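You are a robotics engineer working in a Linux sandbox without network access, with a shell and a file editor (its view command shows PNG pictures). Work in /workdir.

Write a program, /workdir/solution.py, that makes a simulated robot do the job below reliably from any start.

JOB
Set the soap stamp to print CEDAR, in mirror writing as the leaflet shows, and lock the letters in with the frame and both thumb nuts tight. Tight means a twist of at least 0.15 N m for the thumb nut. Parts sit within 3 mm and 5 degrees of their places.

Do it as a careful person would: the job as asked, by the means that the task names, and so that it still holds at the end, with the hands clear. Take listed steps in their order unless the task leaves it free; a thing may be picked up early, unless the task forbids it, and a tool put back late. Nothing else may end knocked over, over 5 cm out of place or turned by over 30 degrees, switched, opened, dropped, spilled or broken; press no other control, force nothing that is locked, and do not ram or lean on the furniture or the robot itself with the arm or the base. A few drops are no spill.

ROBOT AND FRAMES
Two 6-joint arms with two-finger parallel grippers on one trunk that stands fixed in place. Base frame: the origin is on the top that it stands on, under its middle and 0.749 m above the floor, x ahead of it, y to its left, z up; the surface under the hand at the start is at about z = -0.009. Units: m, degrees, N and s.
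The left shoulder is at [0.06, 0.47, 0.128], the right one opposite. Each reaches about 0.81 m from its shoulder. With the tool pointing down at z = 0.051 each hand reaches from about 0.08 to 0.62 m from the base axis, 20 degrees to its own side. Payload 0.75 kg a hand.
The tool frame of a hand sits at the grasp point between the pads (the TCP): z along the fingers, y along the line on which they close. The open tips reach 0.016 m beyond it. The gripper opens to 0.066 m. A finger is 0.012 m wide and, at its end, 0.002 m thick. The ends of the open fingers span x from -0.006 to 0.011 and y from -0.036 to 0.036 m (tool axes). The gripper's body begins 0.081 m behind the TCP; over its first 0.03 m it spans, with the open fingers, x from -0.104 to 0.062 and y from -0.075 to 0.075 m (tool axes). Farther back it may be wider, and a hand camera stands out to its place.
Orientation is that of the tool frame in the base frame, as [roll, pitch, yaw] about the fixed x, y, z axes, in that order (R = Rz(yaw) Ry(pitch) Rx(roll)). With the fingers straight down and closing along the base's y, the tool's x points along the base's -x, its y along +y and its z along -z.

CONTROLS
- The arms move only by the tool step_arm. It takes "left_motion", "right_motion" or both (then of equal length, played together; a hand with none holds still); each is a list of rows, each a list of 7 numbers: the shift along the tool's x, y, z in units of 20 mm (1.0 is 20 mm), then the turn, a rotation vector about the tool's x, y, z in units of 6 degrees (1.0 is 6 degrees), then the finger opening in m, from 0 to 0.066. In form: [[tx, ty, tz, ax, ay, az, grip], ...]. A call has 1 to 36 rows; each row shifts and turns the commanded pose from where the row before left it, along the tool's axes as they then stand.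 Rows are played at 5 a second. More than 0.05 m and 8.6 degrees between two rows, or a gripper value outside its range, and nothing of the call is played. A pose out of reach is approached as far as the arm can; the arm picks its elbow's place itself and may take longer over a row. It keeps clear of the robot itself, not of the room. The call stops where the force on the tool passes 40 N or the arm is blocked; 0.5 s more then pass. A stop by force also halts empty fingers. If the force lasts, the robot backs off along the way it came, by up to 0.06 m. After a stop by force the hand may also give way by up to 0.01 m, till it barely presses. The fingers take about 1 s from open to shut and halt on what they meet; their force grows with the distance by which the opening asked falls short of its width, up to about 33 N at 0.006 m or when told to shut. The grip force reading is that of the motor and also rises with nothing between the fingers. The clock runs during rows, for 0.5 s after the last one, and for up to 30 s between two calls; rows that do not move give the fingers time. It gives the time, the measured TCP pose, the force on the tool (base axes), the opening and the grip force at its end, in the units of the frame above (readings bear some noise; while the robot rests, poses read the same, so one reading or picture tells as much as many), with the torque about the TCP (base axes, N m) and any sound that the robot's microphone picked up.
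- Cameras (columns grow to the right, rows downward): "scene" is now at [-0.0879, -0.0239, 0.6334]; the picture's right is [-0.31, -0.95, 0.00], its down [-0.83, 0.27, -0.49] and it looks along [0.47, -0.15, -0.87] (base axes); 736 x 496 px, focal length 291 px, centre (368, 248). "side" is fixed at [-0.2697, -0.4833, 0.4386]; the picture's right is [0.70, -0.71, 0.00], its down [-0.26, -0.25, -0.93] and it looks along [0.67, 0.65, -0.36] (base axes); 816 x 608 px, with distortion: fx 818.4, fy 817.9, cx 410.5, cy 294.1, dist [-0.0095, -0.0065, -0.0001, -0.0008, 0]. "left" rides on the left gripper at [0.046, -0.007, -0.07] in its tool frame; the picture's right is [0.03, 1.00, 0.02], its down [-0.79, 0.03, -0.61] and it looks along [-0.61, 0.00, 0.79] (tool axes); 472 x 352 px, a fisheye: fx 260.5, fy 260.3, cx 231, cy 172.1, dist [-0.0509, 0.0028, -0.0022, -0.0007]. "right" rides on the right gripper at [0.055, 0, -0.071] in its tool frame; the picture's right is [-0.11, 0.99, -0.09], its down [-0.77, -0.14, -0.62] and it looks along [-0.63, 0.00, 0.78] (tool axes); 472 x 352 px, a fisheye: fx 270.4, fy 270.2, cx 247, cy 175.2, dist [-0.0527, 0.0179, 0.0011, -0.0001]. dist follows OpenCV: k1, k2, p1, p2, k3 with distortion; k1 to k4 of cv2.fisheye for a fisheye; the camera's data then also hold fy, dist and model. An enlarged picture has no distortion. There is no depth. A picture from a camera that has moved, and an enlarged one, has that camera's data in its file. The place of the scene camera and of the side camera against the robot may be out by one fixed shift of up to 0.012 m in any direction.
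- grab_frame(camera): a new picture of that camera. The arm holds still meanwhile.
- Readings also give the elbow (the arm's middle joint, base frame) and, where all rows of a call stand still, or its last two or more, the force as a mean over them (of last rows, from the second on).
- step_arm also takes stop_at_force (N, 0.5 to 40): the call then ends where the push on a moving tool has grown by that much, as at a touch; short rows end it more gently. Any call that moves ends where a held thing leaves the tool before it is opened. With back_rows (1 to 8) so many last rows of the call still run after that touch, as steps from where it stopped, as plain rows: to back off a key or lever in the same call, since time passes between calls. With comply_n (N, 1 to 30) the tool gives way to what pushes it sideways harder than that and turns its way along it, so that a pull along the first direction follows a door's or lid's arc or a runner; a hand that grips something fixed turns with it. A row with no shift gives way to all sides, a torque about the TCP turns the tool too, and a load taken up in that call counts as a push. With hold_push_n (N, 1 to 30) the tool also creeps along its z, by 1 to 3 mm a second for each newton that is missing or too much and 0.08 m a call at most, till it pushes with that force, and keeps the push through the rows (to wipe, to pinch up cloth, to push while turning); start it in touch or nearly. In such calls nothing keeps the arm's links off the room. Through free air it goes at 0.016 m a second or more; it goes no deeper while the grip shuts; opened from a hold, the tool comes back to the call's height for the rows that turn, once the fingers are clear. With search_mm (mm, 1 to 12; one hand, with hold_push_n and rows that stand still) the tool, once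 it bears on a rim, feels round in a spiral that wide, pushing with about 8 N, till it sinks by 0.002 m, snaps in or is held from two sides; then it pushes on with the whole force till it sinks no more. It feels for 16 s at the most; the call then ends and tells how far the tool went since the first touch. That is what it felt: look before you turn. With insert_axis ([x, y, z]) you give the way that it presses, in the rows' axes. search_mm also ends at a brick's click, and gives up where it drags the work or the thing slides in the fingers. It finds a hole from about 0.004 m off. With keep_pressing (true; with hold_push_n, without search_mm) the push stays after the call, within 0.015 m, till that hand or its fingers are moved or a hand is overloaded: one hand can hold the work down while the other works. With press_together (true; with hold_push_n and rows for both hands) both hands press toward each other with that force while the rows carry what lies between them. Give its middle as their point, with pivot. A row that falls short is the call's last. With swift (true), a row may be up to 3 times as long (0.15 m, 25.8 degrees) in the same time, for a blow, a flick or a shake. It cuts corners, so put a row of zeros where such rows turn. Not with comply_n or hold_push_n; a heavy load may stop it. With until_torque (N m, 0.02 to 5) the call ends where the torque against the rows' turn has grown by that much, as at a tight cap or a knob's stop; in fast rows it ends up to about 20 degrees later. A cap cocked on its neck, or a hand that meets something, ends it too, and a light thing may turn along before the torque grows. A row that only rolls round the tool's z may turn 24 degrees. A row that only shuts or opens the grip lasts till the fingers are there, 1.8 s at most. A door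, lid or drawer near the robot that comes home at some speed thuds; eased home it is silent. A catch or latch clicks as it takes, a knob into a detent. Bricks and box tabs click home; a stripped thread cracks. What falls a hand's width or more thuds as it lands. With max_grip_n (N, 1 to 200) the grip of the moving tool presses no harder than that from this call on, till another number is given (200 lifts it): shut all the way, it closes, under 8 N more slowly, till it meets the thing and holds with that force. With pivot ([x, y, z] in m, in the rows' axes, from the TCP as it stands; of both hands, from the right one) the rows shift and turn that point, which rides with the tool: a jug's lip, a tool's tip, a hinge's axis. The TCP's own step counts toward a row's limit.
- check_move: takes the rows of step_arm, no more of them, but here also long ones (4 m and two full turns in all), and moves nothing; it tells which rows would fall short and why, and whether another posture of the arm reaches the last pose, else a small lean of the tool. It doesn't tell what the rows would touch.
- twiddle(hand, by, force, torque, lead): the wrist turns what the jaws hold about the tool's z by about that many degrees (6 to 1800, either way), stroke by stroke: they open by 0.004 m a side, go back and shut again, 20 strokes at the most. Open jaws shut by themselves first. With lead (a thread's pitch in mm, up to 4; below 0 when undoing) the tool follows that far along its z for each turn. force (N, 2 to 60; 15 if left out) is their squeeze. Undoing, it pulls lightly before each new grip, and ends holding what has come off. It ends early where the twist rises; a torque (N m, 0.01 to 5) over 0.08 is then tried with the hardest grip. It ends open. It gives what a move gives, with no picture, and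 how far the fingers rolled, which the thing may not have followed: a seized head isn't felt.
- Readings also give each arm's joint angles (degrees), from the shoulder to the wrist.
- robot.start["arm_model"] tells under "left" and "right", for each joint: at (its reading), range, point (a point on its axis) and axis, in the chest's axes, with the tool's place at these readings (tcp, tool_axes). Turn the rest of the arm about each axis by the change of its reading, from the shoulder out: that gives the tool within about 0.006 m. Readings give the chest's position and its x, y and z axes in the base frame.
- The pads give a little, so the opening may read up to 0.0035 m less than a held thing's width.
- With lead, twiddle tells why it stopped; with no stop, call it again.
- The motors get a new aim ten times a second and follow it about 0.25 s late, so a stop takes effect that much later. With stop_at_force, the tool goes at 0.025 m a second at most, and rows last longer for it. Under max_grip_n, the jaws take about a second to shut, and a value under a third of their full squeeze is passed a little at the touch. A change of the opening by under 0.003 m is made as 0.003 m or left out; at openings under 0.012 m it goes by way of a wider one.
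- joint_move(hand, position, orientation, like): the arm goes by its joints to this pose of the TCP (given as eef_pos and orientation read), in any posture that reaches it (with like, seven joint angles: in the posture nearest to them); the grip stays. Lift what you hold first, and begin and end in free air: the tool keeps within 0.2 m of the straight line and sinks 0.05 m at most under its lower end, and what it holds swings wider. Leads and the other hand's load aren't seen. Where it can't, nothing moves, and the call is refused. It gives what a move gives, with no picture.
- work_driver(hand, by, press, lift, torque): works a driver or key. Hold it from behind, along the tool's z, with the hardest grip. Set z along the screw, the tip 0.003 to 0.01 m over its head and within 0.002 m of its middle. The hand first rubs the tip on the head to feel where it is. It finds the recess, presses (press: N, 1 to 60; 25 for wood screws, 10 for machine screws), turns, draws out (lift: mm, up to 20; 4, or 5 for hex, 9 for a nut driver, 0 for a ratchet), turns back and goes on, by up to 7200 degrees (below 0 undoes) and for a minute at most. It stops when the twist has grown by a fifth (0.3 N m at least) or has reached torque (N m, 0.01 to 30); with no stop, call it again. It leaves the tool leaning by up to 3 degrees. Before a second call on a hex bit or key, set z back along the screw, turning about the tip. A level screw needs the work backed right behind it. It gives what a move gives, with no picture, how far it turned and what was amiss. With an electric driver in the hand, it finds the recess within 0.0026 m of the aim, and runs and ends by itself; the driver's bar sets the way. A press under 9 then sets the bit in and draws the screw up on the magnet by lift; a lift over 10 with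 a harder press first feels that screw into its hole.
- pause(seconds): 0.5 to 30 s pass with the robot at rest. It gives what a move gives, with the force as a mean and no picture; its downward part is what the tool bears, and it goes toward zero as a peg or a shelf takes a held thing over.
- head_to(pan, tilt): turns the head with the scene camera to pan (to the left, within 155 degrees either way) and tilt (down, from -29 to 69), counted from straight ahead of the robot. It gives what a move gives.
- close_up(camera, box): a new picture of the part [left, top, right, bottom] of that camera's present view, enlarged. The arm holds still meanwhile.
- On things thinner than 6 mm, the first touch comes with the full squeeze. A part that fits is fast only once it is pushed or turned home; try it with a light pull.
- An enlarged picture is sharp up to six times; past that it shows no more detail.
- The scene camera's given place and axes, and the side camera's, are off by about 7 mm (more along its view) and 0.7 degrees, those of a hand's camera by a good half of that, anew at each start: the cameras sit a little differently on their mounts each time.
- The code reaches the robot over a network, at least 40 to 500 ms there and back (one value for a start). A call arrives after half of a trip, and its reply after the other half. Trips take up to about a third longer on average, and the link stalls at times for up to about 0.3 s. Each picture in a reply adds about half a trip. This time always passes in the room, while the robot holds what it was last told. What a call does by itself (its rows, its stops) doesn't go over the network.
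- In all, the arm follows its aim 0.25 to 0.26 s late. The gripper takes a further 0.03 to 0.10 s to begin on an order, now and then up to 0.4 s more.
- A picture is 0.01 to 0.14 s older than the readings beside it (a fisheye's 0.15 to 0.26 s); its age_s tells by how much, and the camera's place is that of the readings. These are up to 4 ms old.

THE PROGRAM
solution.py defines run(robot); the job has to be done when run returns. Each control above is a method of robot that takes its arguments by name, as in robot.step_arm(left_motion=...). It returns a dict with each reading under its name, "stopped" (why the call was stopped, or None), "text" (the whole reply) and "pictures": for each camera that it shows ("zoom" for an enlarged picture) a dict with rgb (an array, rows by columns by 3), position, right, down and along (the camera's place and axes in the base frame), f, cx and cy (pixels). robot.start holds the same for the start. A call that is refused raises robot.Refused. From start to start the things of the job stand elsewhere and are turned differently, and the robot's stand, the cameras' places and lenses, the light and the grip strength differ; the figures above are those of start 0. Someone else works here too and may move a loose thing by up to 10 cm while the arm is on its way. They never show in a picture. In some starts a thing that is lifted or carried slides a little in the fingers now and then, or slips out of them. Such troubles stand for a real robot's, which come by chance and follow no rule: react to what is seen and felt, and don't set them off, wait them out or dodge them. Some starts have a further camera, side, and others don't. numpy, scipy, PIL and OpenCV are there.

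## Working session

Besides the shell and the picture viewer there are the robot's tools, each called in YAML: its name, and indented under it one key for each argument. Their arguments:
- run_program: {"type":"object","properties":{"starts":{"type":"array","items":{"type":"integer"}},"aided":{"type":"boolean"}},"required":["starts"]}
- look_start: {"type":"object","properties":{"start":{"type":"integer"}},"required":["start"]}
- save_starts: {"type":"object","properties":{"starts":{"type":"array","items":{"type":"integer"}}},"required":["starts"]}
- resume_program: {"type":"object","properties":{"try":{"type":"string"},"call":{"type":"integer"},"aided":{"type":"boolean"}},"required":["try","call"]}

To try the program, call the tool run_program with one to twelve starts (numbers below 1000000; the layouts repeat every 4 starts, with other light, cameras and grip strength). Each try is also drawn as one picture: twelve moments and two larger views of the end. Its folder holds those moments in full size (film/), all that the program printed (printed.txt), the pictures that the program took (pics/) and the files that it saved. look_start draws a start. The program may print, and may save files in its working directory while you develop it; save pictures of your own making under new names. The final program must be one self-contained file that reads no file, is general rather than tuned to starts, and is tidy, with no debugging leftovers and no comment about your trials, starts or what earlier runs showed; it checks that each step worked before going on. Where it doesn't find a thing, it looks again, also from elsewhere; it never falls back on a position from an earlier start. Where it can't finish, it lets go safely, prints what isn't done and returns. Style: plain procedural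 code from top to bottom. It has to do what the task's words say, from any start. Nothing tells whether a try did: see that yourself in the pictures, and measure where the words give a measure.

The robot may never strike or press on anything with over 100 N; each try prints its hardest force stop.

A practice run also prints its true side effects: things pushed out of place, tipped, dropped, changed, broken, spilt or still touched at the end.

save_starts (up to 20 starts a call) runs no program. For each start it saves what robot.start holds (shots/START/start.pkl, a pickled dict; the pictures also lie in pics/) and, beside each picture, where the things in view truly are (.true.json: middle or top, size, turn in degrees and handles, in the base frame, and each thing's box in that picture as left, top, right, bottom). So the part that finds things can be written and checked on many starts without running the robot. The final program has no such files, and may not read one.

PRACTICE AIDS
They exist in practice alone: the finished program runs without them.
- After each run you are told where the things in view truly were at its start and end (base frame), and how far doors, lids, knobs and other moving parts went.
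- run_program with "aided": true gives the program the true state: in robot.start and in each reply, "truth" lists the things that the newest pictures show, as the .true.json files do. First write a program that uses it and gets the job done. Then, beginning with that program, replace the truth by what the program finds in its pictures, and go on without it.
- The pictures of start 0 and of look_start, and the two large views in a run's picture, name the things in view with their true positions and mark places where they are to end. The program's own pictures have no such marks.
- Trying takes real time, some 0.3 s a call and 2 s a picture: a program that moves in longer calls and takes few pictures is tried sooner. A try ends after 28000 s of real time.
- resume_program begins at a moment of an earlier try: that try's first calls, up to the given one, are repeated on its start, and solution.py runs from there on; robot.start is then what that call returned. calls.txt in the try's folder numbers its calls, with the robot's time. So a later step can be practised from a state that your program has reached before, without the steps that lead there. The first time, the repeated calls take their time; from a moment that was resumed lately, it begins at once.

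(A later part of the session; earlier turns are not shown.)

```bash
cd /workdir; cat src/b_vis.py
```

```text
# ---------------------------------------------------------------- fitting shapes to pictures
# A camera is a dict with its pose, its enlarged pictures and the fingers that stand before it.

def stated_pose(picture):
    out = pose(np.array(picture["position"]) * 1000)
    out[:3, :3] = Rotation.from_matrix(np.array([picture[k] for k in ("right", "down", "along")]).T).as_matrix()
    return out


def prepare(picture):
    """A picture with its exposure evened out, its grain measured and its lens data."""
    rgb = np.sqrt(picture["rgb"].astype(np.float32) + 8)
    mix = np.array([[0.577, 0.577, 0.577], [1.06, -1.06, 0], [0.61, 0.61, -1.22]], np.float32)
    image = cv2.GaussianBlur(rgb @ mix.T * np.float32(200 / np.median(rgb)), (0, 0), 0.8)
    grain = np.median(norm(cv2.blur(image[:, 2:] - image[:, :-2], (1, 5)), axis=2)) / 2
    return {"rgb": picture["rgb"], "image": image, "grain": max(0.5, grain), "f": picture["f"], "maps": {},
            "centre": np.array([picture["cx"], picture["cy"]]) - 0.5, "size": np.array(image.shape[1::-1])}


def pixels(view, points):
    return points[..., :2] / np.maximum(points[..., 2:], 1) * view["f"] + view["centre"]


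def normals(view, to_camera, edges):
    here = pixels(view, carry(to_camera, edges[:, :3]))
    step = pixels(view, carry(to_camera, edges[:, :3] + 0.1 * edges[:, 3:])) - here
    return here, np.c_[step[:, 1], -step[:, 0]] / (norm(step, axis=1)[:, None] + 1e-9)


def hidden(points, eye, frame, solids):
    """Which of the points lie behind these solids, as seen from the eye."""
    points, eye = carry(inv(frame), points), carry(inv(frame), eye)
    out = np.zeros(len(points), bool)
    for solid in solids:
        rate = (eye - points) @ solid[:, :3].T
        cut = -(points @ solid[:, :3].T + solid[:, 3] + 0.1) / np.where(abs(rate) < 1e-9, 1e-9, rate)
        out |= np.where(rate < 0, cut, 0).max(1, initial=0) < np.where(rate < 0, 1, cut).min(1, initial=1)
    return out


def moved_edges(motion, edges):
    return np.c_[carry(motion, edges[:, :3]), edges[:, 3:] @ motion[:3, :3].T]


def finger_frames(tool, gap):
    return [tool @ np.diag([1, side, 1, 1]) @ pose((0, gap / 2, 0)) for side in (1, -1)]


def visible_edges(camera, name, place):
    """The edges of a part at this place that the camera can see."""
    shape, frame, eye = shapes[name], scaled(place), camera["pose"][:3, 3]
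    local = carry(inv(frame), eye)
    edges = [shape["edges"]]
    for x, radius, low, high in shape["drums"]:
        half = np.arccos(min(1, radius / np.hypot(local[0] - x, local[1])))
        for a in np.arctan2(local[1], local[0] - x) + np.array([half, -half]):
            foot = (x + radius * np.cos(a), radius * np.sin(a))
            edges += line((*foot, low), (*foot, high), 1.2)
    edges = moved_edges(frame, np.concatenate(edges))
    edges = edges[~hidden(edges[:, :3], eye, frame, shape["solids"])]
    if shape["rim"] is not None and local[2] - LETTER_TOP > 0.6 * norm(local[:2]):
        rim = shape["rim"]
        sight = (local - rim[:, :3]) / (local[2] - LETTER_TOP)
        edges = np.r_[edges, moved_edges(frame, rim[sight[:, 0] * rim[:, 4] - sight[:, 1] * rim[:, 3] < 0.08])]
    seen = np.zeros(len(edges), bool)
    for view in camera["views"]:
        seen |= inside(view, pixels(view, carry(inv(camera["pose"]), edges[:, :3])))
    edges = edges[seen]
    for other, there in parts.items():
        if other != name and len(edges):
            edges = edges[~hidden(edges[:, :3], eye, scaled(there), shapes[other]["solids"])]
    for finger in camera["fingers"]:
        padded = [solid - [0, 0, 0, 0.7] for solid in shapes["finger"]["solids"]]
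        edges = edges[~hidden(edges[:, :3], eye, camera["pose"] @ finger, padded)]
    return edges


def inside(view, spots):
    return (spots > 4).all(-1) & (spots < view["size"] - 5).all(-1)


def edge_maps(view, blur):
    """For eight directions, how clearly an edge runs that way near each pixel."""
    if blur not in view["maps"]:
        smooth = cv2.GaussianBlur(view["image"], (0, 0), 0.8)
        dx, dy = cv2.Sobel(smooth, -1, 1, 0) / 8, cv2.Sobel(smooth, -1, 0, 1) / 8
        xx, yy, xy = (dx * dx).sum(2), (dy * dy).sum(2), (dx * dy).sum(2)
        total = xx + yy + (1.5 + 2 * view["grain"]) ** 2
        maps = []
        for a in np.arange(8) * np.pi / 4:
            match = ((xx - yy) * np.cos(a) + 2 * xy * np.sin(a)) / total
            maps.append(cv2.GaussianBlur(np.maximum(match, 0.3 * match).astype(np.float32), (0, 0), blur))
        view["maps"][blur] = np.pad(np.array(maps)[:, 1:-1, 1:-1], ((0, 0), (1, 1), (1, 1)))
    return view["maps"][blur]


def search(camera, edges, pivot, spread, tries=1500):
    """The motion of these edges that best lays them on the pictures, by a narrowing random search."""
    edges = edges[random.permutation(len(edges))[:300]]
    to_camera, spread = inv(camera["pose"]), np.array(spread, float)
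    best = np.zeros((1, 6))
    for width, blur in ((1, 3.5), (0.4, 3.5), (0.25, 3.5), (0.15, 1.5), (0.08, 1.5), (0.04, 1.5)):
        trial = np.r_[best, best[random.integers(len(best), size=tries)]
                      + random.normal(size=(tries, 6)) * width * (spread > 0)]
        turns = to_camera[:3, :3] @ Rotation.from_rotvec(trial[:, 3:] * spread[3:], degrees=True).as_matrix()
        shifts = carry(to_camera, pivot + trial[:, :3] * spread[:3])
        score = -0.001 * len(edges) * (trial ** 2).sum(1)
        for view in camera["views"]:
            spots, across = normals(view, to_camera, edges)
            keep = inside(view, spots)
            way = np.round(np.arctan2(across[keep, 1], across[keep, 0]) * 8 / np.pi).astype(int) % 8
            spots = pixels(view, (edges[keep, :3] - pivot) @ turns.transpose(0, 2, 1) + shifts[:, None])
            spots = np.clip(spots + 0.5, 0, view["size"] - 1).astype(int)
            score += edge_maps(view, blur)[way, spots[..., 1], spots[..., 0]].sum(1)
        best = trial[np.argsort(-score)[:int(6 + 40 * width)]]
    return about(pivot, best[0] * spread)


def measure(camera, edges, reach):
    """For edge points: where they are, how a shift moves them across the edge in the picture, how many
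    pixels off the picture's edge lies, and how clear that edge is."""
    to_camera, rows = inv(camera["pose"]), [np.zeros((0, 8))]
    for view in camera["views"]:
        spots, across = normals(view, to_camera, edges)
        keep = inside(view, spots)
        if not keep.any():
            continue
        spots, across, points = spots[keep], across[keep], edges[keep, :3]
        steps = np.arange(-reach - 1, reach + 1.1, 0.5)
        grid = (spots[:, None, None] + across[:, None, None] * steps[:, None, None]
                + (across[:, ::-1] * [-1, 1])[:, None, None] * np.arange(-2, 3)[:, None])
        strip = cv2.remap(view["image"], grid.reshape(len(spots), -1, 2).astype(np.float32), None,
                          cv2.INTER_CUBIC, borderMode=cv2.BORDER_REPLICATE).reshape(len(spots), -1, 5, 3)
        slope = norm((strip[:, 2:] - strip[:, :-2]).mean(2), axis=2)
        askew = norm(strip[:, 1:-1, 4] - strip[:, 1:-1, 0], axis=2) / 4
        clear = np.clip((slope - 1.5 * askew) / view["grain"] / 2 - 0.5, 0, 1)
        peak = (slope[:, 1:-1] >= slope[:, 2:]) & (slope[:, 1:-1] > slope[:, :-2])
        merit = peak * (clear * slope ** 0.4)[:, 1:-1] * np.exp(-(steps[2:-2] / reach) ** 2)
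        row, at = np.arange(len(spots)), merit.argmax(1) + 1
        before, top, after = slope[row, at - 1], slope[row, at], slope[row, at + 1]
        offset = steps[at + 1] + np.clip((before - after) / np.minimum(before - 2 * top + after, -1e-6), -1, 1) / 4
        local = carry(to_camera, points)
        rate = np.c_[across, -(across * local[:, :2]).sum(1) / local[:, 2]] * view["f"] / local[:, 2:]
        rows.append(np.c_[points, rate @ to_camera[:3, :3], offset, clear[row, at] * (merit.max(1) > 0)])
    rows = np.concatenate(rows)
    return rows[:, :3], rows[:, 3:6], rows[:, 6], rows[:, 7]


def support(camera, edges):
    """The share of these edges that the pictures confirm."""
    _, _, offset, clear = measure(camera, edges, 2)
    return float(np.mean((abs(offset) < 1.2) * (clear > 0.2))) if len(offset) >= 15 else 0.0


def twist_rates(points, rate, pivot):
    return np.c_[rate, np.radians(np.cross(points - pivot, rate))]


def robust_step(rates, offset, clear, so_far, reach):
    """Least squares that discounts stray edges; the unknowns are in units of their expected spread."""
    step = np.zeros(rates.shape[1])
    for width in (0.6, 0.4, 0.25, 0.25, 0.25):
        weight = clear / (1 + ((offset - rates @ step) / max(0.7, width * reach)) ** 2) ** 2
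        step = np.linalg.solve(rates.T @ (rates * weight[:, None]) + np.eye(len(step)),
                               rates.T @ (weight * offset) - so_far)
    return step


def align(camera, edges, pivot, spread, reaches=(5, 4, 3, 2, 2)):
    """The small motion that lays these edges exactly on the pictures."""
    motion, so_far = np.eye(4), np.zeros(6)
    for reach in reaches:
        points, rate, offset, clear = measure(camera, moved_edges(motion, edges), reach)
        step = robust_step(twist_rates(points, rate, pivot) * spread, offset, clear, so_far, reach)
        so_far += step
        motion = about(pivot, step * spread) @ motion
    return motion


def fit_part(camera, name, place, spread, pivot=None, tries=500):
    """Where a part is, starting from a guess, and how well the pictures confirm it."""
    pivot = place[:3, 3] if pivot is None else pivot
    edges = visible_edges(camera, name, place)
    if len(edges) < 15:
        return place, 0.0
    if tries:
        place = search(camera, edges, pivot, spread, tries) @ place
    for reaches in ((5, 4, 3), (3, 2, 2)):
        place = align(camera, visible_edges(camera, name, place), pivot, spread, reaches) @ place
    return place, support(camera, visible_edges(camera, name, place))


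def all_edges(camera, names):
    return np.concatenate([np.zeros((0, 6))] + [visible_edges(camera, name, parts[name]) for name in names])


def fit_camera(camera, names, pivot, spread, tries=0):
    """Correct a camera's pose from the parts that it sees; tells how well the pictures confirm it."""
    if tries:
        camera["pose"] = inv(search(camera, all_edges(camera, names), pivot, spread, tries)) @ camera["pose"]
    for reaches in ((6, 5, 4), (3, 2, 2)):
        edges = all_edges(camera, names)
        camera["pose"] = inv(align(camera, edges, pivot, spread, reaches)) @ camera["pose"]
    return support(camera, edges)


def fit_layout(camera):
    """Fit the scene camera's height and lean over the board together with the places of all parts."""
    names, centre = list(parts), parts["holder"][:3, 3].copy()
    spread = np.array([[0, 0, 40, 2, 2, 0]] + [[10, 10, 3 * (name == "frame"), 0, 0, 5] for name in names], float)
    so_far = np.zeros(spread.size)
    for reach in (6, 6, 5, 4, 3, 3, 2, 2):
        rows = []
        for k, name in enumerate(names, 1):
            points, rate, offset, clear = measure(camera, visible_edges(camera, name, parts[name]), reach)
            rates = np.zeros((len(points), spread.size))
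            rates[:, :6] = -twist_rates(points, rate, centre)
            rates[:, 6 * k:6 * k + 6] = twist_rates(points, rate, parts[name][:3, 3])
            rows.append(np.c_[rates * spread.ravel(), offset, clear])
        rows = np.concatenate(rows)
        step = robust_step(rows[:, :-2], rows[:, -2], rows[:, -1], so_far, reach)
        so_far += step
        twists = step.reshape(-1, 6) * spread
        camera["pose"] = about(centre, twists[0]) @ camera["pose"]
        for name, twist in zip(names, twists[1:]):
            parts[name] = about(parts[name][:3, 3], twist) @ parts[name]


# ---------------------------------------------------------------- finding parts anywhere on the table

def tones(rgb):
    mix = np.array([[0.33, 0.33, 0.33], [1.2, -1.2, 0], [0.4, 0.4, -0.8]], np.float32)
    return np.log(rgb.astype(np.float32) + 15) @ mix.T


def plan_view(camera, view, height, cell):
    """A picture redrawn as from above for things at one height, and the place of each of its cells."""
    eye = camera["pose"][:3, 3]
    rays = np.c_[(box((0, 1), (0, 1), (0,))[0][:, :2] * view["size"] - view["centre"]) / view["f"], np.ones(4)]
    rays = rays @ camera["pose"][:3, :3].T
    corners = eye[:2] + rays[:, :2] * (height - eye[2]) / np.minimum(rays[:, 2:], -0.3)
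    low, high = corners.min(0), corners.max(0)
    xs, ys = np.meshgrid(np.arange(low[0], high[0], cell), np.arange(low[1], high[1], cell))
    grid = np.dstack([xs, ys, np.full_like(xs, height)])
    spots = pixels(view, carry(inv(camera["pose"]), grid)).astype(np.float32)
    blur = max(0.5, 0.4 * cell * view["f"] / norm(grid.mean((0, 1)) - eye))
    smooth = cv2.GaussianBlur(tones(view["rgb"]), (0, 0), blur)
    return cv2.remap(smooth, spots, None, cv2.INTER_LINEAR, borderMode=cv2.BORDER_REPLICATE), grid, inside(view, spots)


def sketch(name, angle, cell, slant=np.zeros(2)):
    """A part's look from above at this heading, less its mean, and the weight of each cell (in kit units)."""
    board, black, steel, red, cream = (85, 115, 110), (48, 50, 52), (140, 143, 142), (180, 62, 42), (185, 175, 115)
    radius = 12 if name in STROKES else 22 if name in NUTS else 95
    cells = 2 * int(radius / cell) + 1
    canvas = np.zeros((4 * cells, 4 * cells, 4), np.uint8)

    def paint(outline, colour, depth=0.0, width=0.0):
        outline = np.array(outline, float)[:, :2] @ spin(angle)[:2, :2].T
        spots = ((np.r_[outline, outline + slant * depth] * 4 / cell + 2 * cells - 0.5) * 16).astype(np.int32)
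        if width:
            cv2.polylines(canvas, [spots[:len(outline)]], False, (*colour, 255), int(width * 4 / cell), shift=4)
        else:
            cv2.fillConvexPoly(canvas, cv2.convexHull(spots), (*colour, 255), shift=4)

    def oblong(x, y):
        return box((-x, x), (-y, y), (0,))[0]

    if name in STROKES:
        paint(oblong(BLOCK_X - 0.3, BLOCK_Y - 0.3), black)
        for path in STROKES[name]:
            paint(path, cream, width=2.1 * STROKE_R)
    elif name in NUTS:
        paint(circle(0, NUT_R + 3, 0, 24)[0], board, NUT_TOP)
        paint(circle(0, NUT_R, 0, 24)[0], red, NUT_TOP)
        paint(circle(0, NUT_BORE_R, 0, 12)[0], (60, 25, 18))
    elif name == "holder":
        paint(oblong(HOLDER_X + 9, HOLDER_Y + 9), board, HOLDER_TOP)
        paint(oblong(HOLDER_X, HOLDER_Y), black, HOLDER_TOP)
        for x in (STUD_X, -STUD_X):
            paint(circle(x, STUD_R, 0, 12)[0], steel, HOLDER_TOP - STUD_TOP)
    else:
        paint(oblong(FRAME_X + 6, FRAME_Y + 6), (65, 90, 86), FRAME_TOP)
        for bar in walls(FRAME_X, FRAME_Y, WINDOW_X, WINDOW_Y, (0,)):
            paint(bar, steel, FRAME_TOP / 2)
        for x in (STUD_X, -STUD_X):
            paint(circle(x, HOLE_R, 0, 12)[0], black)
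    area = canvas[..., 3:].astype(np.float32) / 255
    small = cv2.resize(np.dstack([tones(canvas[..., :3]) * area, area]), (cells, cells), interpolation=cv2.INTER_AREA)
    drawing, weight = small[..., :3] / np.maximum(small[..., 3:], 1e-3), small[..., 3:] / small[..., 3].sum()
    return drawing - (drawing * weight).sum((0, 1)), weight


def likeness(plan, drawing, weight):
    """Normalised correlation of a sketch with every spot of a plan view."""
    energy = (drawing ** 2 * weight).sum()
    match = sum(cv2.filter2D(plan[..., k], -1, (drawing * weight)[..., k]) for k in range(3))
    variance = cv2.filter2D((plan ** 2).sum(2), -1, weight) - (cv2.filter2D(plan, -1, weight) ** 2).sum(2)
    return match / np.sqrt(energy * (np.maximum(variance, 0) + 0.1 * energy))


def best_apart(found, count):
    """The best of these (likeness, place, ...) finds, without those that repeat a better one's place."""
    kept = []
    for find in sorted(found, key=lambda find: -find[0]):
        if len(kept) < count and all(norm((find[1] - other[1])[:3, 3]) > sized(12) for other in kept):
            kept.append(find)
    return kept


def read_letters(camera, floor):
    """Likeness, place and letter of each block that stands face up at this height."""
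    kinds = list(itertools.product(STROKES, range(0, 360, 10)))
    drawings, weights = map(np.array, zip(*[sketch(letter, angle, 1.0) for letter, angle in kinds]))
    energy = (drawings ** 2 * weights).sum((1, 2, 3))
    drawings = (drawings * weights).transpose(0, 3, 1, 2).reshape(len(kinds), -1)
    weights, found = weights[:36].reshape(36, -1), []
    for view in camera["views"]:
        plan, grid, valid = plan_view(camera, view, floor + sized(LETTER_TOP - 0.7), sized(1))
        light, yellow, both = (cv2.GaussianBlur(layer, (0, 0), 5)
                               for layer in (plan[..., 0], plan[..., 2], plan[..., 0] * plan[..., 2]))
        cream = (both - light * yellow) * valid
        peaks = np.argwhere((cream == cv2.dilate(cream, np.ones((11, 11)))) & (cream > 0))
        plan, grid = (np.pad(layer, ((24, 24), (24, 24), (0, 0)), "edge") for layer in (plan, grid))
        for i, j in peaks[np.argsort(-cream[tuple(peaks.T)])[:120]]:
            windows = np.lib.stride_tricks.sliding_window_view(plan[i:i + 49, j:j + 49], (25, 25), (0, 1))
            windows = windows.reshape(625, 3, 625)
            variance = (windows ** 2).sum(1) @ weights.T - ((windows @ weights.T) ** 2).sum(1)
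            scores = windows.reshape(625, -1) @ drawings.T / np.sqrt(
                energy * (np.tile(np.maximum(variance, 0), len(STROKES)) + 0.1 * energy))
            spot, best = np.unravel_index(scores.argmax(), scores.shape)
            x, y, _ = grid[i + 12 + spot // 25, j + 12 + spot % 25]
            found.append((scores[spot, best], pose((x, y, floor), (0, 0, kinds[best][1])), kinds[best][0]))
    return best_apart(found, 40)


def candidates(camera, name, floor=0.0, count=4):
    """The likeliest places of a part that stands upright at this height, with their likeness."""
    if name in STROKES:
        if ("letters", floor) not in camera:
            camera["letters", floor] = read_letters(camera, floor)
        return [(score, place) for score, place, letter in camera["letters", floor] if letter == name][:count]
    if name in NUTS:
        top, cell, angles = NUT_TOP, 2.0, [0]
    else:
        top, cell, angles = HOLDER_TOP if name == "holder" else FRAME_TOP, 3.5, range(-180, 0, 5)
    found = []
    for view in camera["views"]:
        plan, grid, valid = plan_view(camera, view, floor + sized(top), sized(cell))
        sight = camera["pose"][:3, 3] - grid[valid].mean(0)
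        scores = np.array([likeness(plan, *sketch(name, a, cell, sight[:2] / sight[2])) for a in angles])
        best = scores.max(0) * valid
        for i, j in np.argwhere((best == cv2.dilate(best, np.ones((13, 13)))) & (best > 0.35)):
            found.append((best[i, j], pose((*grid[i, j, :2], floor), (0, 0, angles[scores[:, i, j].argmax()]))))
    return best_apart(found, count)
```

```bash
cd /workdir; cat src/c_arm.py
```

```text
# ---------------------------------------------------------------- arm model and its calibration
# world["errors"] holds the board's pose (6) and size (1) against the robot, then for each arm its joint
# offsets (6), its sag (2) and its camera's seat (6). A Kalman filter refines them with every picture.

class Setback(Exception):
    """A step did not work out; the scene has to be looked at again."""


def forward(arm, joints):
    """The tool's pose at these joint readings, and its rates per degree of each joint."""
    frame, axes, points = np.eye(4), [], []
    for axis, point, angle in zip(arm["axes"], arm["points"], joints - arm["at"]):
        axes.append(frame[:3, :3] @ axis)
        points.append(carry(frame, point))
        frame = frame @ about(point, np.r_[0, 0, 0, axis * angle])
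    frame = frame @ arm["tool"]
    return frame, np.c_[np.radians(np.cross(axes, frame[:3, 3] - points)), axes].T


def true_tool(arm, joints, errors=None):
    """Where the tool really is over the board at these joint readings."""
    errors = world["errors"] if errors is None else errors
    own = errors[arm["errors"]]
    sag = own[6:8] * (np.sin(np.radians([joints[1], joints[1] + joints[2]])) - [0.5, 1])
    frame = pose(errors[:3], errors[3:6]) @ forward(arm, joints + own[:6] + np.r_[0, sag, 0, 0, 0])[0]
    frame[:3, 3] += errors[6] / 100 * (frame[:3, 3] - world["eye"])
    return frame


def camera_seat(arm, errors=None):
    errors = world["errors"] if errors is None else errors
    return about(np.array([PAD_X, 0, TIP]), errors[arm["errors"]][8:]) @ arm["seat"]


def solve_joints(arm, goal, joints, reached):
    for _ in range(25):
        miss = difference(goal, reached(joints))
        if abs(miss).max() < 0.002:
            return joints
        rates = forward(arm, joints)[1]
        step = np.linalg.solve(rates.T @ rates + 1e-4 * np.eye(6), rates.T @ miss)
        joints = joints + step * min(1, 25 / abs(step).max())
    return None


def joints_for(arm, goal):
    """The joint readings that put the tool at this pose, or None where that is out of easy reach."""
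    out = goal[:2, 3] - arm["points"][0, :2]
    swing = np.degrees(np.arctan2(out[1], out[0]))
    roll = (swing - heading(goal)) % 360 - 180
    seed = np.array([swing * arm["axes"][0, 2], 20, 80, 0, 80, roll * arm["axes"][0, 2]])
    joints = solve_joints(arm, goal, seed, lambda q: arm["trim"] @ true_tool(arm, q))
    if joints is None:
        return None
    joints[5] = (joints[5] + 180) % 360 - 180
    fits = (joints > arm["range"][:, 0] + 2).all() and (joints < arm["range"][:, 1] - 2).all()
    return joints if fits and joints[2] > 20 else None


def learn(arm, seen):
    """Refine the calibration with the pose at which a hand's camera was seen to be."""
    def camera_at(errors):
        return true_tool(arm, arm["joints"], errors) @ camera_seat(arm, errors) @ inv(arm["seat"])

    prior, doubt = world["errors"], world["doubt"]
    drift = np.zeros(len(prior))
    drift[arm["errors"]][:6] = 0.02
    doubt = doubt + np.diag(drift ** 2)
    errors = prior
    for _ in range(2):
        expected = camera_at(errors)
        rates = np.array([difference(camera_at(errors + 0.01 * unit), expected) / 0.01
                          for unit in np.eye(len(prior))]).T
        gain = doubt @ rates.T @ inv(rates @ doubt @ rates.T + np.diag([0.45] * 3 + [0.2] * 3) ** 2)
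        errors = prior + gain @ (difference(seen @ inv(arm["seat"]), expected) + rates @ (errors - prior))
    world["errors"], world["doubt"] = errors, doubt - gain @ rates @ doubt


def set_up_arms(robot):
    start = robot.start
    chest = pose(np.array(start["chest position"]) * 1000)
    chest[:3, :3] = Rotation.from_matrix(np.array(start["chest axes"]).T).as_matrix()
    for k, hand in enumerate(HANDS):
        model = start["arm_model"][hand]
        axes = np.array(model["axis"])[JOINTS] @ chest[:3, :3].T
        tool = pose(np.array(model["tcp"]) * 1000)
        tool[:3, :3] = Rotation.from_matrix(np.array(model["tool_axes"]).T).as_matrix()
        arms[hand] = {"hand": hand, "side": 1 - 2 * k, "axes": axes / norm(axes, axis=1)[:, None],
                      "points": carry(chest, np.array(model["point"])[JOINTS] * 1000), "tool": chest @ tool,
                      "at": np.array(model["at"])[JOINTS], "range": np.array(model["range"])[JOINTS],
                      "errors": slice(7 + 14 * k, 21 + 14 * k), "opening": 50.0, "held": None, "parked": False,
                      "grip": np.eye(4), "trim": np.eye(4), "lens": start["pictures"][hand],
                      "seat": inv(read_pose(start, hand)) @ stated_pose(start["pictures"][hand])}
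    take_readings(start)
    spread = [10, 10, 10, 0.1, 0.1, 1, 3] + 2 * [1.5, 1, 1, 3.5, 3, 3.5, 0.4, 0.5, 0.25, 0.25, 0.25, 0.3, 0.3, 0.3]
    world.update(errors=np.zeros(len(spread)), doubt=np.diag(np.array(spread) ** 2), eye=np.zeros(3))


# ---------------------------------------------------------------- moving
# A joint rests at its aim plus its droop, give or take its friction band. Goals are poses for arm["grip"],
# the frame of the part that the hand holds or is about to take.

def read_pose(reply, hand):
    out = pose(np.array(reply[hand + "_eef_pos"]) * 1000)
    out[:3, :3] = Rotation.from_euler("xyz", reply[hand + "_orientation"], degrees=True).as_matrix()
    return out


def take_readings(reply):
    for hand, arm in arms.items():
        joints = np.array(reply[hand + "_joint angles"])[JOINTS]
        frame, rates = forward(arm, joints)
        miss = difference(read_pose(reply, hand), frame)
        arm["joints"] = joints + np.linalg.solve(rates.T @ rates + 9 * np.eye(6), rates.T @ miss)
        arm["gap"] = reply[hand + "_finger_gap"] * 1000
    return reply


def tool_now(arm, turn=0.0):
    return arm["trim"] @ true_tool(arm, arm["joints"] + turn)


def grip_now(arm, turn=0.0):
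    return tool_now(arm, turn) @ arm["grip"]


def grip_rates(arm):
    return np.array([difference(grip_now(arm, 0.1 * unit), grip_now(arm)) / 0.1 for unit in np.eye(6)]).T


def play(robot, arm, aims, rest=1, pace=25.0, **options):
    """Lead the commanded joints through these aims, with the tool going straight from each to the next."""
    rows, last = [], forward(arm, arm["aim"])[0]
    for aim in aims:
        first, final = last, forward(arm, aim)[0]
        turn = aim - arm["aim"]
        swept = abs(turn[[0, 3, 5]]).sum() + abs(turn[[1, 2, 4]].sum())
        count = int(max(norm(final[:3, 3] - first[:3, 3]) / pace, swept / 8)) + 1
        for share in np.arange(1, count + 1) / count:
            frame = forward(arm, arm["aim"] + share * turn)[0]
            frame[:3, 3] = first[:3, 3] + share * (final[:3, 3] - first[:3, 3])
            step = difference(inv(last) @ frame, np.eye(4))
            rows.append([*(step[:3] / 20).tolist(), *(step[3:] / 6).tolist(), arm["opening"] / 1000])
            last = frame
        arm["aim"] = aim
    rows += [[0.0] * 6 + [arm["opening"] / 1000]] * rest
    arm["parked"] = False
    for k in range(0, len(rows), 36):
        reply = take_readings(robot.step_arm(**{arm["hand"] + "_motion": rows[k:k + 36]}, **options))
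        if reply["stopped"]:
            arm["aim"], arm["droop"] = arm["joints"], DROOP
            raise Setback(f"the {arm['hand']} arm was stopped: {reply['stopped']}")
    return reply


def turn_joints(robot, arm, turn, run_up=False, **how):
    """Turn each joint by so much. With run_up, wrist joints back off first where a turn is too short to start."""
    before, way = arm["joints"], np.sign(turn)
    backs = run_up & (abs(turn) < 0.4) & (np.arange(6) > 2)
    first = before - arm["droop"] + way * np.where(backs, -BAND - 0.4, BAND)
    play(robot, arm, [first, before - arm["droop"] + way * BAND + turn], **how)
    moved = arm["joints"] - before
    stuck = way * (moved * way < 0.04) * ~backs
    way = np.where(way == 0, np.sign(moved) * (abs(moved) > 0.15), way)
    surprise = arm["joints"] - arm["aim"] + way * BAND - arm["droop"]
    arm["droop"] = arm["droop"] + np.clip(0.55 * surprise - 0.6 * stuck * SCATTER, -0.35, 0.35)


def move(robot, arm, goal, **how):
    joints = joints_for(arm, goal @ inv(arm["grip"]))
    if joints is None:
        raise Setback(f"a pose is out of the {arm['hand']} arm's reach")
    turn_joints(robot, arm, joints - arm["joints"], **how)


def settle(robot, arm, goal, slack, height=0.0, run_up=True, tries=14):
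    """Nudge the fewest joints till the shoulder alone could lower the grip by height into the goal.

    slack is the allowed miss along and about the goal's level axes. Tells the miss as a share of it."""
    for left in range(tries, -1, -1):
        rates, weights = grip_rates(arm), np.eye(6)
        weights[[0, 1, 3, 4], 2] = -rates[[0, 1, 3, 4], 1] / rates[2, 1]
        weights = np.kron(np.eye(2), spin(heading(goal))[:3, :3].T) @ weights / np.array(slack)[:, None]
        miss = weights @ difference(goal, grip_now(arm)) + [0, 0, height / slack[2], 0, 0, 0]
        if abs(miss).max() < (1 if left > 4 else 1.4) or not left:
            return abs(miss).max()
        choices = []
        for used in list(itertools.product((0, 1), repeat=6))[1:]:
            effect = weights @ rates * used
            turn = np.linalg.solve(effect.T @ effect + 0.02 * np.eye(6), effect.T @ miss) * used
            rest = miss - effect @ turn
            choices.append((6 * (rest ** 4).sum() + 0.2 * ((effect * SCATTER) ** 2).sum() + 0.1 * sum(used), turn))
        turn_joints(robot, arm, min(choices, key=lambda choice: choice[0])[1], run_up, pace=6.0)


def sink(robot, arm, level):
    """Lower the grip to this height by the shoulder alone; tells how far above it the grip stays."""
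    for _ in range(3):
        depth = grip_now(arm)[2, 3] - level
        if depth > 0.6:
            turn_joints(robot, arm, np.eye(6)[1] * (depth + 0.3) / -grip_rates(arm)[2, 1], pace=4.0)
    return grip_now(arm)[2, 3] - level


def set_fingers(robot, arm, opening, **options):
    arm["opening"] = float(np.clip(opening, 0, 66))
    play(robot, arm, [], rest=4, **options)


def pointing_down(position, angle):
    """The tool's pose with the fingers down and its x axis, the camera's side, at this heading."""
    return pose(position, (0, 0, angle)) @ pose(turn=(180, 0, 0))


def go_by_joints(robot, arm, joints):
    """Go to these joint readings; this also sets the commanded pose anew."""
    arm["aim"], arm["droop"] = joints - DROOP, DROOP
    goal = forward(arm, arm["aim"])[0]
    take_readings(robot.joint_move(hand=arm["hand"], position=(goal[:3, 3] / 1000).tolist(),
                                   orientation=Rotation.from_matrix(goal[:3, :3]).as_euler("xyz", True).tolist(),
                                   like=np.insert(arm["aim"], 2, 0).tolist()))


def park(robot, arm):
    """Take the arm beside its own base, out of the way and out of the pictures."""
    if not arm["parked"]:
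        go_by_joints(robot, arm, np.array([17.0, -29, 121, 0, 88, 17]))
        arm.update(parked=True, trim=np.eye(4))
```

```bash
cd /workdir; cat src/d_look.py
```

```text
# ---------------------------------------------------------------- looking

def scene_spots(points):
    lens = world["lens"]
    local = carry(inv(world["scene"]), np.array(points, float))
    return local[:, :2] / local[:, 2:] * lens["f"] + [lens["cx"], lens["cy"]]


def scene_camera(robot, middles, zoom):
    """Enlarged pictures of the scene camera round these pixels."""
    size = np.array(world["lens"]["rgb"].shape[1::-1])
    half, views = np.ceil(size / zoom / 2), []
    for middle in middles:
        middle = np.clip(np.round(middle), half, size - half)
        reply = robot.close_up(camera="scene", box=[int(v) for v in (*(middle - half), *(middle + half))])
        views.append(prepare(reply["pictures"]["zoom"]))
    return {"pose": world["scene"], "views": views, "fingers": []}


def scan(robot, middle, zoom, count):
    """A square of so many by so many overlapping scene pictures round a point."""
    step = 0.78 * np.array(world["lens"]["rgb"].shape[1::-1]) / zoom
    tiles = np.array(list(itertools.product(range(count), repeat=2))) - (count - 1) / 2
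    return scene_camera(robot, scene_spots([middle]) + tiles * step, zoom)


def close_ups(robot, names):
    """Fully enlarged scene pictures that together show these parts."""
    room, tiles = np.array(world["lens"]["rgb"].shape[1::-1]) / 5.6 - 8, []
    for name in sorted(names, key=lambda name: parts[name][1, 3]):
        spots = scene_spots(carry(scaled(parts[name]), shapes[name]["corners"]))
        for k, tile in enumerate(tiles):
            if (np.ptp(np.r_[tile, spots], axis=0) < room).all():
                tiles[k] = np.r_[tile, spots]
                break
        else:
            tiles.append(spots)
    return scene_camera(robot, [(tile.min(0) + tile.max(0)) / 2 for tile in tiles], 5.6)


def flat_spread(name, shift=2.0):
    return [shift, shift, 0, 0, 0, 0 if name in NUTS else 2.5 * shift if name in STROKES else shift]


def kind(name):
    return "nut" if name in NUTS else "block" if name in STROKES else name


def discover(camera, name, floor=0.0):
    """The best place for a part among those that look like it and are not taken by another of its kind."""
    best = (0.0, None)
    for score, place in candidates(camera, name, floor, 8 if name in NUTS else 3):
        if any(other != name and kind(other) == kind(name) and norm((there - place)[:2, 3]) < sized(11)
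               for other, there in parts.items()):
            continue
        place, confirmed = fit_part(camera, name, place, flat_spread(name, 2.5))
        if confirmed > 0.6 and score > 0.5 and score + confirmed > best[0]:
            best = (score + confirmed, place)
    return best


def find_kit(robot, pan, down):
    """Find all parts with the scene camera, and that camera's pose over the board."""
    parts.clear()
    take_readings(robot.head_to(pan=pan, tilt=down))
    take_readings(robot.pause(seconds=1))
    world["lens"] = robot.grab_frame(camera="scene")["pictures"]["scene"]
    world["scene"] = stated_pose(world["lens"])
    world["eye"] = eye = world["scene"][:3, 3].copy()
    camera, fits = scan(robot, (300, 0, 0), 2.2, 1), []
    for world["scale"] in (0.88, 0.98, 1.08, 1.18, 1.3):
        for score, place in candidates(camera, "holder", count=1):
            place, confirmed = fit_part(camera, "holder", place, [12, 6, 20, 0, 0, 2], tries=2000)
            ratio = eye[2] / (eye[2] - place[2, 3])
            place[:3, 3] = eye + ratio * (place[:3, 3] - eye)
            fits.append((confirmed + score, world["scale"] * ratio, place))
    if not fits:
        return False
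    _, world["scale"], parts["holder"] = max(fits, key=lambda fit: fit[0])
    camera = scan(robot, parts["holder"][:3, 3] + (35, 0, 0), 4.6, 2)
    for name in ("frame",) + NUTS + tuple(STROKES):
        _, place = discover(camera, name, 7.5 * (name == "frame"))
        if place is not None:
            parts[name] = place
    fit_layout(camera)
    world["scene"] = camera["pose"]
    for name in list(parts):
        if support(camera, visible_edges(camera, name, parts[name])) < 0.65:
            del parts[name]
    return all(name in parts for name in ("holder", "frame") + NUTS + tuple(WORD))


def hand_camera(robot, arm, half=118):
    """An enlarged picture of what lies at and below the fingertips."""
    lens = arm["lens"]
    top = max(0, int(lens["cy"]) - 172)
    corners = [int(lens["cx"]) - half, top, int(lens["cx"]) + half, min(top + 2 * half, len(lens["rgb"]))]
    view = prepare(robot.close_up(camera=arm["hand"], box=corners)["pictures"]["zoom"])
    return {"pose": tool_now(arm) @ camera_seat(arm), "views": [view],
            "fingers": finger_frames(inv(camera_seat(arm)), arm["gap"])}


def within_reach(arm, position, radius):
    out = position[:2] - arm["points"][0, :2]
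    return np.r_[arm["points"][0, :2] + out * min(1, radius / norm(out)), position[2]]


def calibrate(robot, arm):
    """Look at the kit from a few sides, to learn where the camera sits and how the joint readings are off."""
    side, shots, arm["grip"] = arm["side"], [], np.eye(4)
    for shift, angle in (((40, 90 * side, 160), 90 * side), ((30, 190 * side, 120), 100 * side),
                         ((10, 40 * side, 130), 170 * side), ((110, 80 * side, 110), 30 * side)):
        move(robot, arm, pointing_down(within_reach(arm, parts["holder"][:3, 3] + shift, 520), angle), rest=3)
        shots.append((arm["joints"], arm["gap"], hand_camera(robot, arm, 140)))
    gap = np.mean([gap for _, gap, _ in shots])
    edges = np.concatenate([moved_edges(frame, shapes["finger"]["edges"]) for frame in finger_frames(np.eye(4), gap)])
    camera = {"pose": arm["seat"], "views": [shot["views"][0] for _, _, shot in shots]}
    tip, spread = np.array([PAD_X, 0, TIP]), np.array([4, 4, 4, 0.25, 0.25, 0.25])
    camera["pose"] = inv(search(camera, edges, tip, spread, 3000)) @ camera["pose"]
    arm["seat"] = camera["pose"] = inv(align(camera, edges, tip, spread)) @ camera["pose"]
    if support(camera, edges) < 0.6:
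        raise Setback(f"the {arm['hand']} camera does not show its fingers clearly")
    good = 0
    for arm["joints"], _, camera in shots:
        camera.update(pose=tool_now(arm) @ camera_seat(arm), fingers=finger_frames(inv(camera_seat(arm)), gap))
        spread = np.array([3, 3, 3, 0.7, 0.7, 0.7] if good else [8, 8, 8, 3, 3, 3])
        if fit_camera(camera, parts, tool_now(arm)[:3, 3], spread, 2000 if good else 10000) > 0.65:
            learn(arm, camera["pose"])
            good += 1
    if good < 3:
        raise Setback(f"the {arm['hand']} camera does not show the kit where the scene camera does")


def settle_scale():
    """Give the map the true size that the arms' travel has shown."""
    ratio = 1 / (1 + world["errors"][6] / 100)
    shift = world["eye"] * (ratio - 1)
    for frame in [*parts.values(), world["scene"]]:
        frame[:3, 3] = frame[:3, 3] * ratio - shift * (1, 1, 0)
    world["scale"] *= ratio
    world["errors"][2] += shift[2]
    world["errors"][6] = 0
    world["doubt"] -= np.outer(world["doubt"][6], world["doubt"][6]) / world["doubt"][6, 6]


def get_ready(robot, attempt):
    if not find_kit(robot, (0, 12, -12)[attempt % 3], (58, 52)[attempt % 2]):
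        raise Setback("not all parts were found")
    for arm in arms.values():
        calibrate(robot, arm)
        park(robot, arm)
    settle_scale()
    world["first places"] = {name: place.copy() for name, place in parts.items()}


def on_holder(name):
    return inv(parts["holder"]) @ parts[name]


def resting():
    return [name for name in parts if all(arm["held"] != name for arm in arms.values())]


def stamp():
    """The holder and the parts that rest on it."""
    return [name for name in resting() if name == "holder"
            or (abs(on_holder(name)[:2, 3]) < sized((HOLDER_X, HOLDER_Y))).all()]


def see_held(camera, arm):
    """Measure how the held part sits in the fingers."""
    name, tool = arm["held"], tool_now(arm)
    for width, tries in ((1, 600), (2.5, 4000)):
        place, confirmed = fit_part(camera, name, grip_now(arm), width * np.array([1.5, 1.5, 1.5, 2.5, 2.5, 2.5]),
                                    carry(tool, np.array([PAD_X, 0, TIP])), tries)
        if confirmed > 0.65:
            parts[name], arm["grip"] = place, inv(tool) @ place
            return
    raise Setback(f"{name} is not seen in the fingers")


def look(robot, arm, names):
    """Take a picture with a hand's camera, and from it the hand's pose against these parts."""
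    camera = hand_camera(robot, arm)
    if arm["held"]:
        see_held(camera, arm)
    expected, tip = camera["pose"], carry(tool_now(arm), np.array([PAD_X, 0, TIP]))
    for width, tries in ((1, 800), (3, 4000)):
        camera["pose"] = expected
        if fit_camera(camera, names, tip, np.array([1.5 * width] * 2 + [1.5, 0.25, 0.25, 0.6 * width]), tries) > 0.65:
            arm["trim"] = camera["pose"] @ inv(expected) @ arm["trim"]
            return camera
    raise Setback(f"{names[0]} is not where it was")


def refit(camera, name, shift):
    """Follow a part that may have slid by about so much; tells whether it is there."""
    place, confirmed = fit_part(camera, name, parts[name], flat_spread(name, shift))
    if confirmed > 0.6:
        parts[name] = place
    return confirmed > 0.6


def move_stamp(place):
    motion = place @ inv(parts["holder"])
    for name in stamp():
        parts[name] = motion @ parts[name]


def survey(robot):
    """Check with the scene camera that each loose part is where it was, and seek those that are not."""
    camera, missing = close_ups(robot, resting()), []
    for name in ["holder"] + [name for name in resting() if name not in stamp()]:
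        place, confirmed = fit_part(camera, name, parts[name], flat_spread(name, 1.5))
        if confirmed < 0.65:
            missing.append(name)
        elif name == "holder":
            move_stamp(place)
        else:
            parts[name] = place
    if missing:
        raise Setback(f"missing {missing}")
```

```bash
cd /workdir; cat src/e_plan.py src/f_job.py
```

```text
# ---------------------------------------------------------------- choosing a hand and a grip

def width_of(name):
    return 2 * sized({"block": BLOCK_Y, "frame": FRAME_Y, "nut": NUT_R}[kind(name)])


def hand_points(gap):
    """Points on the fingers, the gripper's body and the camera, in the tool's frame."""
    points = [(x, side * y, TIP - back) for side in (1, -1) for back in (0, 5, 10, 16, 24, 33, 43)
              for x in np.linspace(-1.5 - 0.36 * back, 8.3 + 0.2 * back, 4)
              for y in gap / 2 + np.linspace(0.1 * back, 1.5 + 0.45 * back, 3)]
    points += itertools.product(np.linspace(-104, 62, 9), np.linspace(-75, 75, 9), [-81])
    points += itertools.product((45, 75), (-25, 0, 25), [-66])
    return np.array(points)


def clearance(points, besides):
    """How far these points stay from the other parts."""
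    least = np.inf
    for name in resting():
        if name != besides:
            local = carry(inv(scaled(parts[name])), points)
            least = min(least, *[(local @ solid[:, :3].T + solid[:, 3]).max(1).min() for solid in shapes[name]["solids"]])
    return sized(least)


def at_carry_height(place):
    return up(sized(POCKET_FLOOR + LETTER_TOP) + 10 - place[2, 3]) @ place


def effort(arm, name, place, grip):
    """How awkward it is to hold a part at this place with this grip; infinite where it cannot be done."""
    tool = place @ inv(grip)
    high = joints_for(arm, at_carry_height(place) @ inv(grip))
    if high is None or high[2] < 31 or abs(high[5]) > 167 or joints_for(arm, tool) is None:
        return np.inf
    room = clearance(carry(tool, hand_points(width_of(name) + 9)), name)
    return max(0, 70 - high[2]) / 20 + max(0, 6 - room) ** 2 / 8 + abs(high[5]) / 300 - 0.3 * tool[0, 0]


def likenesses(name, place):
    """The poses in which a part is as good as in this one."""
    return [place @ spin(a) for a in range(0, 360, {"block": 360, "frame": 180, "nut": 20}[kind(name)])]


def plan(name, start, goals, leans=(0, 12, -12, 24, -24)):
    """The easiest way to bring a part to one of these goals: effort, arm, grip, start and goal."""
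    height = {"block": sized(BLOCK_TOP) - 8.5, "frame": -1.0, "nut": sized(NUT_TOP) - 7}[kind(name)]
    ways = []
    for arm, flip, lean in itertools.product(arms.values(), (0, 180) if name in STROKES else (0,), leans):
        grip = pose((0.5 if name in NUTS else PAD_X, 0, TIP), (0, lean, 0)) @ inv(pointing_down((0, 0, height), flip))
        ends = [min([(effort(arm, name, place, grip), place) for place in places], key=lambda end: end[0])
                for places in (likenesses(name, start), goals)]
        ways.append((ends[0][0] + ends[1][0] + abs(lean) / 4, arm, grip, ends[0][1], ends[1][1]))
    return min(ways, key=lambda way: way[0])


# ---------------------------------------------------------------- taking and leaving parts

def check_held(arm):
    if arm["held"] and arm["gap"] < sized(BLOCK_X):
        name, arm["held"] = arm["held"], None
        raise Setback(f"{name} is no longer in the fingers")


def travel(robot, arm, place):
    arm["trim"] = np.eye(4)
    move(robot, arm, at_carry_height(place), rest=2)
    check_held(arm)


def rise(robot, arm):
    """Go straight up till the hand and its load clear all parts."""
    start = grip_now(arm)
    for lift in (12, 30):
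        if start[2, 3] + lift < at_carry_height(start)[2, 3]:
            move(robot, arm, up(lift) @ start, pace=8.0)
    move(robot, arm, at_carry_height(start), pace=15.0)
    check_held(arm)


def pick(robot, arm, name, grip, place):
    parts[name] = place
    arm.update(grip=grip, opening=min(66, width_of(name) + 14))
    travel(robot, arm, place)
    over = sized(shapes[name]["corners"][:, 2].max()) - carry(inv(grip), np.array([PAD_X, 0, TIP]))[2] + 8
    for height in (over, 3):
        if not refit(look(robot, arm, [name] + [other for other in parts if other != name]), name, 1.5):
            raise Setback(f"{name} is not where it was")
        room = clearance(carry(parts[name] @ inv(grip), hand_points(width_of(name))), name)
        arm["opening"] = min(66, width_of(name) + np.clip(room, 6, 14))
        move(robot, arm, up(height) @ parts[name], pace=8.0)
    if settle(robot, arm, parts[name], [0.6 if name in NUTS else 1.0, 1.0, 1.4, 0.8, 0.8, 1.0]) > 2:
        raise Setback(f"the fingers do not get round {name}")
    set_fingers(robot, arm, 0, max_grip_n=25)
    if not -5 < arm["gap"] - width_of(name) < 2:
        raise Setback(f"the fingers did not close on {name}")
    arm["held"] = name
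    rise(robot, arm)


def let_go(robot, arm):
    name, arm["held"] = arm["held"], None
    parts[name] = grip_now(arm)
    set_fingers(robot, arm, width_of(name) + 9)


def laid_flat(place, height):
    return pose((*place[:2, 3], height), (0, 0, heading(place)))


def inspect(robot, arm):
    """Measure the parts on the holder from just above; tells which of them are not seen."""
    camera = look(robot, arm, ["holder"])
    return [name for name in stamp()[1:] if not refit(camera, name, 0.8)]


def withdraw(robot, arm):
    if not arm["parked"] and "aim" in arm:
        if not arm["held"] and arm["opening"] == 0:
            set_fingers(robot, arm, arm["gap"] + 9)
        if grip_now(arm)[2, 3] < at_carry_height(np.eye(4))[2, 3] - 6:
            rise(robot, arm)
        move(robot, arm, pose(within_reach(arm, grip_now(arm)[:3, 3] + (0, 0, 50), 480) - grip_now(arm)[:3, 3])
             @ grip_now(arm))
    park(robot, arm)


# ---------------------------------------------------------------- the steps of the leaflet

def seat(x, z, y=0.0):
    return parts["holder"] @ pose(sized((x, y, z)))


def slot(letter):
    return (2 - WORD.index(letter)) * LETTER_PITCH


def set_letter(robot, arm, letter):
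    """Lower a block into the pocket clear of its neighbour, then bring it up to that one."""
    travel(robot, arm, seat(slot(letter) - 3, 0))
    look(robot, arm, stamp())
    before = WORD[:WORD.index(letter)]
    x = on_holder(before[-1])[0, 3] / sized(1) - LETTER_PITCH if before else slot(letter) + 0.5
    entry = max(x - 3, (x + BLOCK_X - POCKET_X) / 2)
    for z in (POCKET_FLOOR + LETTER_TOP + 3, HOLDER_TOP + 14, HOLDER_TOP + 5):
        move(robot, arm, seat(x - 3, z), pace=8.0)
        settle(robot, arm, seat(x - 3, z), [1.3, 1.5, 2.5, 1, 1, 1])
    check_held(arm)
    look(robot, arm, stamp())
    settle(robot, arm, seat(entry, HOLDER_TOP - 1), [0.35 * sized(x - entry), 0.6, 2, 1, 1, 0.6], 5)
    sink(robot, arm, sized(HOLDER_TOP - 2))
    look(robot, arm, stamp())
    settle(robot, arm, seat(x, POCKET_FLOOR), [0.5, 0.35, 2, 1, 1, 0.5], 4, run_up=False)
    if sink(robot, arm, sized(POCKET_FLOOR)) > 3:
        raise Setback(f"{letter} does not go down into the pocket")
    check_held(arm)
    let_go(robot, arm)
    parts[letter] = laid_flat(parts[letter], sized(POCKET_FLOOR))
    rise(robot, arm)
    inspect(robot, arm)


def row_extent():
    """The lowest and highest x and y of the blocks' bodies on the holder, in kit units."""
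    body = sized(box((-BLOCK_X, BLOCK_X), (-BLOCK_Y, BLOCK_Y), (0,))[0])
    corners = np.concatenate([carry(on_holder(letter), body) for letter in WORD])[:, :2] / sized(1)
    return corners.min(0), corners.max(0)


def set_frame(robot, arm, goal):
    """Lower the frame's window over the row of letters, then its holes over the studs."""
    turned = inv(seat(0, HOLDER_TOP)) @ goal
    travel(robot, arm, goal)
    low, high = row_extent()
    (x, y), play_room = (low + high) / 2, sized((WINDOW_X, WINDOW_Y) - (high - low) / 2)
    tops = POCKET_FLOOR + BLOCK_TOP
    look(robot, arm, stamp())
    move(robot, arm, seat(x, tops + 7, y) @ turned, pace=8.0)
    look(robot, arm, stamp())
    settle(robot, arm, seat(x, tops, y) @ turned, [*np.clip(0.45 * play_room, 0.25, 0.6), 1.6, 1, 0.8, 0.25], 4)
    sink(robot, arm, sized(tops - 1.5))
    look(robot, arm, stamp())
    settle(robot, arm, seat(0, STUD_TOP - 1) @ turned, [0.6, 0.6, 2, 1, 0.8, 0.4], 4, run_up=False)
    sink(robot, arm, sized(STUD_TOP - 4))
    look(robot, arm, stamp())
    settle(robot, arm, seat(0, HOLDER_TOP + 4) @ turned, [1, 1, 1.5, 1.5, 1.2, 1], run_up=False, tries=4)
    look(robot, arm, stamp())
    let_go(robot, arm)
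    parts["frame"] = seat(0, HOLDER_TOP)
    rise(robot, arm)
    inspect(robot, arm)


def nut_gap(robot, arm, nut):
    """Measure how high a nut stands above the frame."""
    camera = look(robot, arm, [name for name in stamp() if name != nut])
    place, confirmed = fit_part(camera, nut, parts[nut], [0.4, 0.4, 1, 0.5, 0.5, 0])
    if confirmed < 0.6:
        raise Setback(f"{nut} is not seen on its stud")
    parts[nut] = laid_flat(place, place[2, 3])
    return place[2, 3] - sized(HOLDER_TOP + FRAME_TOP)


def twist(robot, arm, angle):
    """One stroke that feels for the nut's seat; tells whether the twist rose to tight."""
    reply = take_readings(robot.twiddle(hand=arm["hand"], by=angle, lead=1.2, force=15, torque=TIGHT))
    arm["opening"] = arm["gap"]
    go_by_joints(robot, arm, arm["joints"])
    return "torque asked" in (reply["stopped"] or "")


def start_nut(robot, arm, nut, goal):
    travel(robot, arm, goal)
    look(robot, arm, stamp())
    move(robot, arm, up(6) @ goal, pace=8.0)
    look(robot, arm, stamp())
    settle(robot, arm, goal, [0.5, 0.5, 1.6, 1, 1, 3], 3.5)
    sink(robot, arm, goal[2, 3])
    check_held(arm)
    parts[nut], arm["held"] = goal, None
    twist(robot, arm, STROKE / 2)


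def screw_nut(robot, arm, nut):
    """Run a nut down in strokes so short that the fingers stay clear of the letters, then tighten it."""
    arm["grip"] = up(TIP) @ inv(pointing_down((0, 0, sized(NUT_TOP) - 6), STROKE / 2))
    for _ in range(30):
        gap = nut_gap(robot, arm, nut)
        if settle(robot, arm, parts[nut], [0.9, 0.9, 1.5, 1.2, 1.2, 2], run_up=False, tries=8) > 2.5:
            raise Setback(f"the fingers do not get round {nut}")
        strokes = min(4, int((gap - 0.6) / 0.2))
        if strokes > 0:
            wide, roll = arm["opening"] / 1000, STROKE / 3 / 6
            rows = [[0] * 7] + [[0] * 5 + [roll, 0]] * 3 + [[0] * 6 + [wide]] + [[0] * 5 + [-roll, wide]] * 3
            take_readings(robot.step_arm(**{arm["hand"] + "_motion": rows * strokes}, max_grip_n=8))
        elif twist(robot, arm, STROKE):
            return
    raise Setback(f"{nut} does not come tight")


def goals_of(name):
    if name in WORD:
        return [seat(slot(name), POCKET_FLOOR)]
    if name == "frame":
        return likenesses(name, seat(0, HOLDER_TOP))
    taken = [np.sign(on_holder(nut)[0, 3]) for nut in NUTS if nut != name and nut in stamp()]
    return [seat(end * STUD_X, STUD_TOP) @ spin(a) for end in (1, -1) if end not in taken for a in (0, 180)]


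def do_step(robot, name):
    cost, arm, grip, start, goal = plan(name, parts[name], goals_of(name), *[(0,)] * (name in NUTS))
    if cost == np.inf:
        raise Setback(f"no hand can bring {name} to its place")
    pick(robot, arm, name, grip, start)
    if name in WORD:
        set_letter(robot, arm, name)
    elif name == "frame":
        set_frame(robot, arm, goal)
    else:
        start_nut(robot, arm, name, goal)
        screw_nut(robot, arm, name)
```

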